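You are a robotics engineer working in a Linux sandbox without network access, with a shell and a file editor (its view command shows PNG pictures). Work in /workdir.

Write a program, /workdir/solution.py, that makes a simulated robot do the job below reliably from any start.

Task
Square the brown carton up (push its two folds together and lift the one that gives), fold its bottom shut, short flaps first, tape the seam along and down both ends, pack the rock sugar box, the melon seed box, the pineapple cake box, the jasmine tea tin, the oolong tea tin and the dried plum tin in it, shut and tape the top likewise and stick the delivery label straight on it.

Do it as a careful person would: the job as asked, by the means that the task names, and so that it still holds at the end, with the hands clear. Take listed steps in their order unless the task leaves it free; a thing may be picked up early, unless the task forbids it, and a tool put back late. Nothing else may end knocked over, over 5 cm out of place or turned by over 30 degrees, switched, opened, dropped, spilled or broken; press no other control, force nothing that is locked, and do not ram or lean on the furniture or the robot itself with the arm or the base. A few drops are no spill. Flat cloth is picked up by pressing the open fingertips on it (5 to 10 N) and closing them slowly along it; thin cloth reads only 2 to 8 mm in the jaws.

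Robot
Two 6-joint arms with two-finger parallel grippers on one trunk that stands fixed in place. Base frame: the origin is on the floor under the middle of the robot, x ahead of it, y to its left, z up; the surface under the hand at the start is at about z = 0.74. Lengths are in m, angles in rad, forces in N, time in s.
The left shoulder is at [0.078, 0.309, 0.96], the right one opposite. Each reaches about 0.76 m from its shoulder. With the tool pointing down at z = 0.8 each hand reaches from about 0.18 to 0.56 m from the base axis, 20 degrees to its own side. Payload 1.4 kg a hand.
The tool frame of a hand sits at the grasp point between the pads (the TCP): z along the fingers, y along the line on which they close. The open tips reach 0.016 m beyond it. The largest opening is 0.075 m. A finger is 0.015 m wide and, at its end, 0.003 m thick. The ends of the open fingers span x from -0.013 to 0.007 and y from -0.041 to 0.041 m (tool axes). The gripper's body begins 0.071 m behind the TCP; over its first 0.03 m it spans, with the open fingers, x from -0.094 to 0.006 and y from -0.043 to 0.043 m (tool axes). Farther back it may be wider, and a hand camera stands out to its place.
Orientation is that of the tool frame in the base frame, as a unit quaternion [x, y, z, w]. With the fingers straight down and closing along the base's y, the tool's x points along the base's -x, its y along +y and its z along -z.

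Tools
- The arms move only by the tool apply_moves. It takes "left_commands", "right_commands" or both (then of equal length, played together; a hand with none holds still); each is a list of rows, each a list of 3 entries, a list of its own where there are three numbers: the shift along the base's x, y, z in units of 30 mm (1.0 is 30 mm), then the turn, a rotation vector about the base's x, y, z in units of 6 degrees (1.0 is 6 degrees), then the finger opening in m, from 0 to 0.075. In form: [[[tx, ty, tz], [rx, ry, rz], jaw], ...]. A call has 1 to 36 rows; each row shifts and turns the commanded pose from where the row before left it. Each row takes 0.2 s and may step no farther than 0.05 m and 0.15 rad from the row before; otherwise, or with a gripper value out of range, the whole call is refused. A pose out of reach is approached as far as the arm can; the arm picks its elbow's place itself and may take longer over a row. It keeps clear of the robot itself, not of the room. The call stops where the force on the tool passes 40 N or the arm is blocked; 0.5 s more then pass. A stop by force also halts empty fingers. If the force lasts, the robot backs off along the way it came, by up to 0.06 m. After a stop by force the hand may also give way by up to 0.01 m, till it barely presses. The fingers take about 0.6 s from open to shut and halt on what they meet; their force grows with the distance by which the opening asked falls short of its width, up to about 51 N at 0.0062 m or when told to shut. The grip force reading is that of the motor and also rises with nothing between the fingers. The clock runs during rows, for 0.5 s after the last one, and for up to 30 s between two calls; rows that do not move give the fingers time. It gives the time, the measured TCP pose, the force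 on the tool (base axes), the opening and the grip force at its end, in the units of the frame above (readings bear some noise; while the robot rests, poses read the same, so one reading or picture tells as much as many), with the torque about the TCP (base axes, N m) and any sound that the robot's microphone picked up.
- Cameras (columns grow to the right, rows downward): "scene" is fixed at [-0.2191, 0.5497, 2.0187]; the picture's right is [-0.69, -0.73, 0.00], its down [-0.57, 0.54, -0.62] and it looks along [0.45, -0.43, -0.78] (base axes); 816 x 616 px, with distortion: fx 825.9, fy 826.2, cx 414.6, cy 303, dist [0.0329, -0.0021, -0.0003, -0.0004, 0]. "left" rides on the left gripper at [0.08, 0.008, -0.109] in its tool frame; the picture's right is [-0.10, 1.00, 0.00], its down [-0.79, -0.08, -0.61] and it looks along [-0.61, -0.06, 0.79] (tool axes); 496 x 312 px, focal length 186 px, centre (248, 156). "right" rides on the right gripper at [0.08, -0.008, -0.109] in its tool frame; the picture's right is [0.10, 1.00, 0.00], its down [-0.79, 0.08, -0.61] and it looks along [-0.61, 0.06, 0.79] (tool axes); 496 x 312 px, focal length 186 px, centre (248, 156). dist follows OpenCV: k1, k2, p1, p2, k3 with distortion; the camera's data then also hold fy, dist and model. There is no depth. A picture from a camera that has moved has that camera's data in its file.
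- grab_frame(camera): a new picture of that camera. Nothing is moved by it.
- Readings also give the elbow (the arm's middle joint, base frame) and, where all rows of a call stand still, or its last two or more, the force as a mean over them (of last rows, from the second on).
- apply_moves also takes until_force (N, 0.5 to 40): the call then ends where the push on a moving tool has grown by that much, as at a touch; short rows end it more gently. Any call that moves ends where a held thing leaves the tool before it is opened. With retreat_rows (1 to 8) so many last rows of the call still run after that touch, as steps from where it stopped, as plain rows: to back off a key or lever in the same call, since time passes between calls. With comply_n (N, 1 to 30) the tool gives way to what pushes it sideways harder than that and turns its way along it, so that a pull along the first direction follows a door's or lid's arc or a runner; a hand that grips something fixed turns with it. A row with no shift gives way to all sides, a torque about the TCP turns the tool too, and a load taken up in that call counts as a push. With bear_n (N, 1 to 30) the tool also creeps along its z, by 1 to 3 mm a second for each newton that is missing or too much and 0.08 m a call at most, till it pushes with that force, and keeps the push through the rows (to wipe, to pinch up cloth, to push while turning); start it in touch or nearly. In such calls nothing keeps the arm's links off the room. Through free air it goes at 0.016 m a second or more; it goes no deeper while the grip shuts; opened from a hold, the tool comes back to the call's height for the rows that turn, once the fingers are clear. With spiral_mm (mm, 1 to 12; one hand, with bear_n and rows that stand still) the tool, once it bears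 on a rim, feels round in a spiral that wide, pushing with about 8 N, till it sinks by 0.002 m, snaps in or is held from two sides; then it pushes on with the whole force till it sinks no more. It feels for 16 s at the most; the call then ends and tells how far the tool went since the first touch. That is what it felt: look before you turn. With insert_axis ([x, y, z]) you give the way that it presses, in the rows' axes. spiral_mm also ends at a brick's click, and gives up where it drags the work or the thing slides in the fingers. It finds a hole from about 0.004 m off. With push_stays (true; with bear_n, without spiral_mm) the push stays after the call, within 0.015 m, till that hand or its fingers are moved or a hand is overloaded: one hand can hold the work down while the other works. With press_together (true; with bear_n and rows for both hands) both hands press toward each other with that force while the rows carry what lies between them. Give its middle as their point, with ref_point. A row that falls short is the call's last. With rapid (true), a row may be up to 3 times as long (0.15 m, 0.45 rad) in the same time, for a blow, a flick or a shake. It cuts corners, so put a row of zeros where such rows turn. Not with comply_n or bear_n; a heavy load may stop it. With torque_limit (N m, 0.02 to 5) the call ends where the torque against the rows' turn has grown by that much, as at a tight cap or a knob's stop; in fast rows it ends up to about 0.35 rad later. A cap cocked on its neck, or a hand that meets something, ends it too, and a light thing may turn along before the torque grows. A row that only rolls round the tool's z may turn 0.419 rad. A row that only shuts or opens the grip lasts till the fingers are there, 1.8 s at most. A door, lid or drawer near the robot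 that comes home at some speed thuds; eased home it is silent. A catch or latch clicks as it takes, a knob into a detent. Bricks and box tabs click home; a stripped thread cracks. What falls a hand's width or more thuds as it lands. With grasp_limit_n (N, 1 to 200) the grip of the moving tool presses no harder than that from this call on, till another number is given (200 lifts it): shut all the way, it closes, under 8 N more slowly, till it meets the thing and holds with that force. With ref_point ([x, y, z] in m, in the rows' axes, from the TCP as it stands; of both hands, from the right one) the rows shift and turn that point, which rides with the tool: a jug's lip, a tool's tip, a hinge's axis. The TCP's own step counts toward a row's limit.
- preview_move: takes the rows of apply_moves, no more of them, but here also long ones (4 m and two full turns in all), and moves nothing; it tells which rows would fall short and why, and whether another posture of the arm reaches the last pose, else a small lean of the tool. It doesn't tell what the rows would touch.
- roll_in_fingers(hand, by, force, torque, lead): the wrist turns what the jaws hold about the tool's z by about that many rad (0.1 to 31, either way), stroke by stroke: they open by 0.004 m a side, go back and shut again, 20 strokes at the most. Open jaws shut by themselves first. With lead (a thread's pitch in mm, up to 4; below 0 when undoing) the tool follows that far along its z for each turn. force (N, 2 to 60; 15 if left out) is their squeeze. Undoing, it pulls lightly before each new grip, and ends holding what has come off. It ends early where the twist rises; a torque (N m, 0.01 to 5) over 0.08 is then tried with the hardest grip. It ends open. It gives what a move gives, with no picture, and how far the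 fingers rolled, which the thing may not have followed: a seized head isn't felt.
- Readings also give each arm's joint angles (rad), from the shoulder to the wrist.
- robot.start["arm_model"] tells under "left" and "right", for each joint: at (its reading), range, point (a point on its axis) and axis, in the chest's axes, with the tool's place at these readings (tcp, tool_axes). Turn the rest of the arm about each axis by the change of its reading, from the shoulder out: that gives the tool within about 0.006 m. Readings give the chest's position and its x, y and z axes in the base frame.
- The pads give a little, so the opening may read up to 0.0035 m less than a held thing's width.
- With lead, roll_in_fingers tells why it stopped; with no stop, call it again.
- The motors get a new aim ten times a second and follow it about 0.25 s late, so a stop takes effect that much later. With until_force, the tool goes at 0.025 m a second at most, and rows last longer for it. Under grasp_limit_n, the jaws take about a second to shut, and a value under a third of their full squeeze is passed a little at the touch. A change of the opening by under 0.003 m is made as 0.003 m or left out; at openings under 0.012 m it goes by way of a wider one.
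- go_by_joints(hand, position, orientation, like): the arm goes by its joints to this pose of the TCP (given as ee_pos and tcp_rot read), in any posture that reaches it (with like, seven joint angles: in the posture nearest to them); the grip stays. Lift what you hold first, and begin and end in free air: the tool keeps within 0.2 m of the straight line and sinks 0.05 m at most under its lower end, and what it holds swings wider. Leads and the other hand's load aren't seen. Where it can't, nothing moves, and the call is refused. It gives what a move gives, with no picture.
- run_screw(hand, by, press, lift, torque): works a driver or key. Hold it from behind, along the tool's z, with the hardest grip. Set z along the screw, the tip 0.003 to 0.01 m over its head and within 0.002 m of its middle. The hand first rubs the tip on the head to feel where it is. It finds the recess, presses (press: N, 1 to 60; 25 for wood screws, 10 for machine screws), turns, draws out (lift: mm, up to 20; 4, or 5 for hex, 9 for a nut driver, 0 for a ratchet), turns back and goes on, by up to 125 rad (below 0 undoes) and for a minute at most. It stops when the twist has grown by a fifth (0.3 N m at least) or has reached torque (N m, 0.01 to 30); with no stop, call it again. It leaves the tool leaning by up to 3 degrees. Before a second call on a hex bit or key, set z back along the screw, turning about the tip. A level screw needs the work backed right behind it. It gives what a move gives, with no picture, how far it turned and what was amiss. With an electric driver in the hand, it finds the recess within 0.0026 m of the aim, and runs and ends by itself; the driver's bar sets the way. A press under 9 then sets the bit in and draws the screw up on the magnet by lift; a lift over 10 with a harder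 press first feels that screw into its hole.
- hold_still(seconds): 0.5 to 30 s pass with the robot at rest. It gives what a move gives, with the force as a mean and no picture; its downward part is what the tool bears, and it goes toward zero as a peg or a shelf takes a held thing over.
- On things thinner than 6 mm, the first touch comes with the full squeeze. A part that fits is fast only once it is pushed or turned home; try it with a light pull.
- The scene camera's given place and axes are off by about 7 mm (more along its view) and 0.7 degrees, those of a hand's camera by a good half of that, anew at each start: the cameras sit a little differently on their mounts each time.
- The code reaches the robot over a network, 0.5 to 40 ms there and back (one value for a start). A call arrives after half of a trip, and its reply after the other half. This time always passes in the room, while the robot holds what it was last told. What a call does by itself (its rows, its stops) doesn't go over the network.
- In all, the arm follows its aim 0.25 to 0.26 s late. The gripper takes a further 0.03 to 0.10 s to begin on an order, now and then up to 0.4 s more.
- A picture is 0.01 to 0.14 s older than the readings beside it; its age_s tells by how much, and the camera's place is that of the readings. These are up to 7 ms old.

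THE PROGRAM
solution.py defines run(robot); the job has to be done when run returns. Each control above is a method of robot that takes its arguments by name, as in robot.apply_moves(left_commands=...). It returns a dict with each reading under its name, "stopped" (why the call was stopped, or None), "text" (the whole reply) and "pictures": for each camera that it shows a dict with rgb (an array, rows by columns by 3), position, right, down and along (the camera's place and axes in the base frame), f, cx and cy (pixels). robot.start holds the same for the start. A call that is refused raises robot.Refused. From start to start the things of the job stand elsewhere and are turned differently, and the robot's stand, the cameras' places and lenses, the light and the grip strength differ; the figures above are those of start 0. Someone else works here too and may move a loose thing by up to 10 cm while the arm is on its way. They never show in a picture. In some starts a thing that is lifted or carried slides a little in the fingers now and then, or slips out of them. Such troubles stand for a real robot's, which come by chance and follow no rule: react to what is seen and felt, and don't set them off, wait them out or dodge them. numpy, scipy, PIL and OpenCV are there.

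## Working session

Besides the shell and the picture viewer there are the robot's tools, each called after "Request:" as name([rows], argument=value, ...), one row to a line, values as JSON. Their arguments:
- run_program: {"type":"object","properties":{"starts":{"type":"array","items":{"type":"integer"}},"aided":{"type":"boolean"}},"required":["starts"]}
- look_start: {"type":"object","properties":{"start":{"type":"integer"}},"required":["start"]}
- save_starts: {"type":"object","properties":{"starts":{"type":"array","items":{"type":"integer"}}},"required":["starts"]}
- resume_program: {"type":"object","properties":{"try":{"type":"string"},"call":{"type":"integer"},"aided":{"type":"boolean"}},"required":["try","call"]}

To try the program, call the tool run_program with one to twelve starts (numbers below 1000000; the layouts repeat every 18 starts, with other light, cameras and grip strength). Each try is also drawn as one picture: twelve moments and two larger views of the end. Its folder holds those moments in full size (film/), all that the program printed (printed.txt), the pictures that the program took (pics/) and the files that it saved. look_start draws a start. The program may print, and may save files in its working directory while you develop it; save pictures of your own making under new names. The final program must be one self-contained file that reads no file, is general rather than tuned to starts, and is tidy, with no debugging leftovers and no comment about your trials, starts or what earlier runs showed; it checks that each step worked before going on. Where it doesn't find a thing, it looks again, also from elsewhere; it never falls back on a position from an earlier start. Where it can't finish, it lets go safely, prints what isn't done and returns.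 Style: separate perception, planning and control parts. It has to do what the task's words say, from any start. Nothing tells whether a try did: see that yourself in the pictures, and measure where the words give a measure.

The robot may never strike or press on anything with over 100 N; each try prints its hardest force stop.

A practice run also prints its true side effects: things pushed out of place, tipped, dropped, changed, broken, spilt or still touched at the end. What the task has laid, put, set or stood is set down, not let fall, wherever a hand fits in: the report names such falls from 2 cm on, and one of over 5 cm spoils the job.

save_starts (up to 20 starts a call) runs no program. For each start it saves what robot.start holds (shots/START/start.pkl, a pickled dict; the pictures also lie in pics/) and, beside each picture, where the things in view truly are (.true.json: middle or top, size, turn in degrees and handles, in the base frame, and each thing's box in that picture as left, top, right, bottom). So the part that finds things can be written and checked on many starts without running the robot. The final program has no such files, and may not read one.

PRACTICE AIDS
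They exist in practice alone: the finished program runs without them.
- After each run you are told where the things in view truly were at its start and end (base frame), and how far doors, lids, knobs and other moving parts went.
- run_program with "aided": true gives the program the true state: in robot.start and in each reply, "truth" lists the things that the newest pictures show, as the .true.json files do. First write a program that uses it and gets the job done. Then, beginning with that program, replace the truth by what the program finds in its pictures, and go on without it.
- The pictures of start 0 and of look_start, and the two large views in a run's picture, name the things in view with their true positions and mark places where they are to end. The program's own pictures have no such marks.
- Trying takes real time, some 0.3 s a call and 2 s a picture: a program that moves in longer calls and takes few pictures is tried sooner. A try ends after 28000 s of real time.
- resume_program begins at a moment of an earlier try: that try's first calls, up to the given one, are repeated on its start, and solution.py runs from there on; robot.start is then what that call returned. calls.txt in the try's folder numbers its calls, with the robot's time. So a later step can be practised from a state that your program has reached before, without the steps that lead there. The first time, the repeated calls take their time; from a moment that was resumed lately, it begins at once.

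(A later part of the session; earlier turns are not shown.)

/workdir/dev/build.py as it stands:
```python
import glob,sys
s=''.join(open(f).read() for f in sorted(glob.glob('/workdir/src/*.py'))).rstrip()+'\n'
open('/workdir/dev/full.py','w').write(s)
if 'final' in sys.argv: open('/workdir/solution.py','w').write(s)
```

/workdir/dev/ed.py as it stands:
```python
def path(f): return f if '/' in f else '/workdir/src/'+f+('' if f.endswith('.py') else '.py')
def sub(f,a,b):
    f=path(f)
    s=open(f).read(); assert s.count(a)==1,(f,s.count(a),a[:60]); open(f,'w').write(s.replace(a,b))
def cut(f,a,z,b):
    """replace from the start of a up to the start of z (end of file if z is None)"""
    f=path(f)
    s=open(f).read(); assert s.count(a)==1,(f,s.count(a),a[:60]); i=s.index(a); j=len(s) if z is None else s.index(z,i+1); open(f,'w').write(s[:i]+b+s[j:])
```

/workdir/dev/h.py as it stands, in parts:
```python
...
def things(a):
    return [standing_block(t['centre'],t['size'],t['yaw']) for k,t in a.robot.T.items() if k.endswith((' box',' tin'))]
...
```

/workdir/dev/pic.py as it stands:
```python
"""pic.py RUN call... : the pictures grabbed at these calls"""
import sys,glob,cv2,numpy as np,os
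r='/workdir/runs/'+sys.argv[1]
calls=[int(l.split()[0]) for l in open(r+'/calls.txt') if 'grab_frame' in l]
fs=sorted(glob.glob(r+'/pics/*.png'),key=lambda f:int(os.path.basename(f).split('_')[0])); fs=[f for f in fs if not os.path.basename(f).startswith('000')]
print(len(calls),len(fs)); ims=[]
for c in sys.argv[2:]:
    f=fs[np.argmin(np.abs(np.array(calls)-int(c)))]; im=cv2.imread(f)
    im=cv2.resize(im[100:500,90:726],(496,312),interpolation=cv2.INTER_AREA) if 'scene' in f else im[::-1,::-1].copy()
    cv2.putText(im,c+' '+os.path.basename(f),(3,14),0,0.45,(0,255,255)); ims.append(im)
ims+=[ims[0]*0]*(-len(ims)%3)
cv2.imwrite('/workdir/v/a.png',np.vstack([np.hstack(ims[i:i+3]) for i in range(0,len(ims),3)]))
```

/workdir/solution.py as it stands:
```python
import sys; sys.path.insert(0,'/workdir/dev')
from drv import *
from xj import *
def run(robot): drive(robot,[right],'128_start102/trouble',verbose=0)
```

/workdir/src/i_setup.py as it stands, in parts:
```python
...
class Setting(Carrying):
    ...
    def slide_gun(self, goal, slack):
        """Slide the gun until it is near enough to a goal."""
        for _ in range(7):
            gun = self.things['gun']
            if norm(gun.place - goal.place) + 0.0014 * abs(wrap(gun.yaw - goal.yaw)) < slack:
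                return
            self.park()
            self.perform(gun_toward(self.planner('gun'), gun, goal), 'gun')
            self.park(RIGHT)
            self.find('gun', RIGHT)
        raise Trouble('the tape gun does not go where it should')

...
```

```bash
cd /workdir; sed -i 's/        for _ in range(7):\n            gun = self/XX/' src/i_setup.py; cd dev; python3 - <<'E'
from ed import *
sub('i_setup.py','''        for _ in range(7):
            gun = self.things['gun']''','''        for _ in range(10):
            gun = self.things['gun']''')
E
cd ..; sed -n '/recover at call 785/,/^8 /p' runs/134_start129/log.txt | cut -c1-170 | head -20; python3 dev/pic.py 134_start129 925 929 931 933 935 937; cp v/a.png v/b.png; python3 dev/pic.py 134_start128 690 693 700; python3 -c "
import cv2,numpy as np
cv2.imwrite('/workdir/v/a.png',np.vstack([cv2.imread('/workdir/v/b.png'),cv2.imread('/workdir/v/a.png')]))"
```

```text
   recover at call 785 [513 -83 792] y-50 t90 sh92 B 90 90 90 90 T 92 88 46 46
   saw [ 392 -183  793] y-50 sh89 86 84 45 45 | true [513 -83 792] y-50 t90 sh92 B 90 90 90 90 T 92 88 46 46
   3 [513 -83 792] y-50 t90 sh92 B 90 90 90 90 T 92 88 46 46 r e[-18  -7  -9] F[-3 -3 -8]
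   3 [513 -83 792] y-50 t90 sh92 B 90 90 90 90 T 92 88 46 46 r e[-13   2  -7] F[ -4   0 -10]
   3 [513 -83 792] y-50 t90 sh92 B 90 90 90 90 T 92 88 46 46 r e[-1  1  3] F[ 2 -2 -2]
   3 [513 -83 792] y-50 t90 sh92 B 90 90 90 90 T 92 88 46 46 r e[ 4 -1  6] F[ 0 -1 -5]
   3 [513 -83 792] y-50 t90 sh92 B 90 90 90 90 T 92 88 46 46 r e[ 5 -2  6] F[-1  1 -3]
   3 [513 -83 792] y-50 t90 sh92 B 90 90 90 90 T 92 88 46 46 r e[1 1 0] F[ 0 -2  1]
   3 [513 -83 792] y-50 t90 sh92 B 90 90 90 90 T 92 88 46 46 r e[-2 -1 -1] F[1 0 1]
   4 [513 -83 792] y-50 t90 sh92 B 90 90 90 90 T 92 90 88 88 l e[-3  3 -5] F[  0   0 -10]
   10 [514 -84 792] y-51 t90 sh92 B 90 90 90 90 T 92 90 90 45 r e[  2 -22 -14] F[ 0  4 -6]
   saw [ 392 -183  793] y-50 sh89 90 88 44 51 | true [513 -84 792] y-51 t90 sh92 B 90 90 90 90 T 92 88 52 45
Trying again: the seam is not taped.
   recover at call 938 [513 -84 792] y-51 t90 sh92 B 90 90 90 90 T 92 88 52 45
   saw [ 392 -184  793] y-50 sh89 88 85 44 52 | true [513 -84 792] y-51 t90 sh92 B 90 90 90 90 T 92 88 52 45
   3 [513 -84 792] y-51 t90 sh92 B 90 90 90 90 T 92 88 52 45 r e[-2  0  1] F[-1  0  0]
   3 [513 -84 792] y-51 t90 sh92 B 90 90 90 90 T 92 88 52 45 r e[-1  0 -1] F[0 0 1]
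   4 [514 -84 792] y-51 t90 sh92 B 90 90 90 90 T 92 90 90 90 l e[-5  5 -6] F[  0   0 -10]
   10 [514 -84 792] y-51 t90 sh91 B 90 90 90 90 T 92 90 90 90 r e[-1 -2 -5] F[ 1  2 -5]
   saw [ 391 -183  793] y-50 sh89 90 90 90 90 | true [514 -84 792] y-51 t90 sh91 B 90 90 90 90 T 92 90 90 90
189 189
187 187
```

View /workdir/v/a.png

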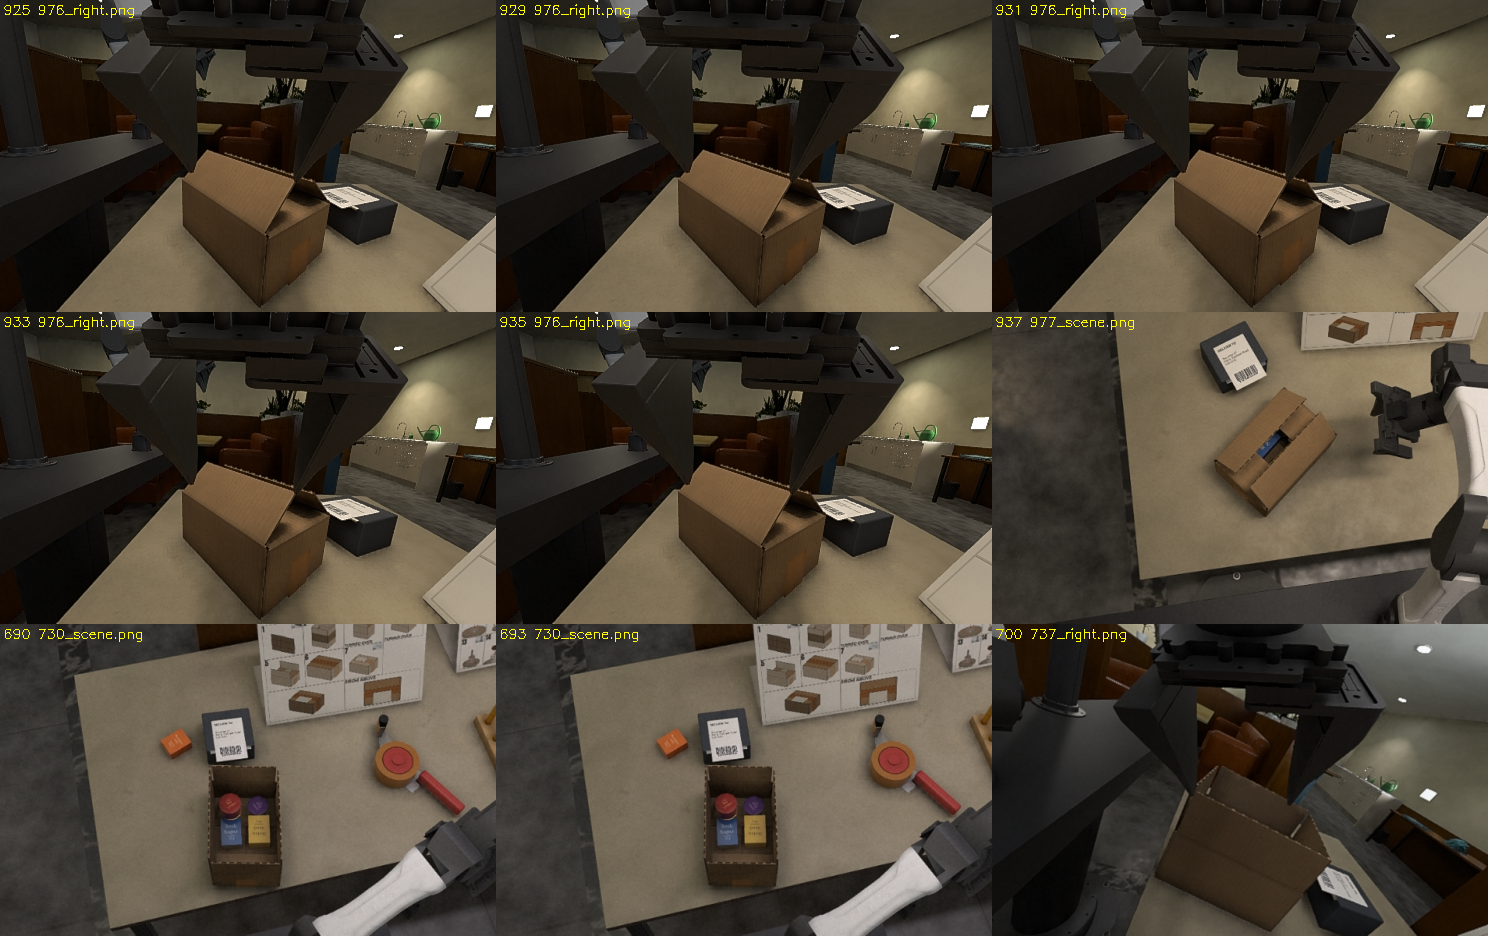

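```bash
cd /workdir; ls; wc -l src/*.py; awk 'length>120' src/*.py | wc -l
```

```text
dev
pics
runs
shots
solution.py
src
start0
v
   126 src/a_geometry.py
   209 src/b_arm.py
   300 src/c_things.py
   306 src/d_vision.py
   371 src/d_wfind.py
   243 src/e_travel.py
   162 src/f0_plan.py
   234 src/f1_carton.py
   108 src/f2_flaps.py
   286 src/f3_tape.py
   169 src/f5_goods.py
    72 src/f6_label.py
   224 src/g_control.py
   276 src/h_work.py
   106 src/h_work2.py
   174 src/i_setup.py
    38 src/j_pack.py
   101 src/k_job.py
  3505 total
0
```

```bash
cd /workdir; python3 dev/build.py final; cp solution.py dev/final_b.py; wc solution.py; head -30 solution.py; grep -n "truth\|open(\|pickle\|np.save\|imwrite" solution.py | head; python3 -c "import ast;ast.parse(open('solution.py').read())"; python3 -m pyflakes solution.py 2>&1 | head
```

```text
  3505  21184 176703 solution.py
"""Set up a carton, tape its bottom, pack six goods, tape its top and label it.

The file has five parts: geometry, models (arm and things), perception, planning and control,
followed by the steps of the job. Lengths are in metres, forces in newtons and angles in degrees,
except joint angles and rotation vectors, which are in radians.
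"""
import contextlib
import functools
import itertools
import math
from dataclasses import dataclass, field, replace

import cv2
import numpy as np
from scipy.sparse.csgraph import dijkstra
from scipy.spatial.transform import Rotation

# ======================================================================================
# Geometry
# ======================================================================================

X, Y, Z = np.eye(3)
NONE = np.zeros(3)
TABLE = 0.74


def vec(*values):
    return np.array(values, float)


715:    def is_open(self, pixels):
723:        return (self.depth(points) > 0.03) & self.is_open(self.project(points))
847:        clear = view.is_open(line)
1497:        return view.is_open(spots).mean() - 0.02 * norm(q - PARKED) if is_clear else -1
python3.13: No module named pyflakes
```

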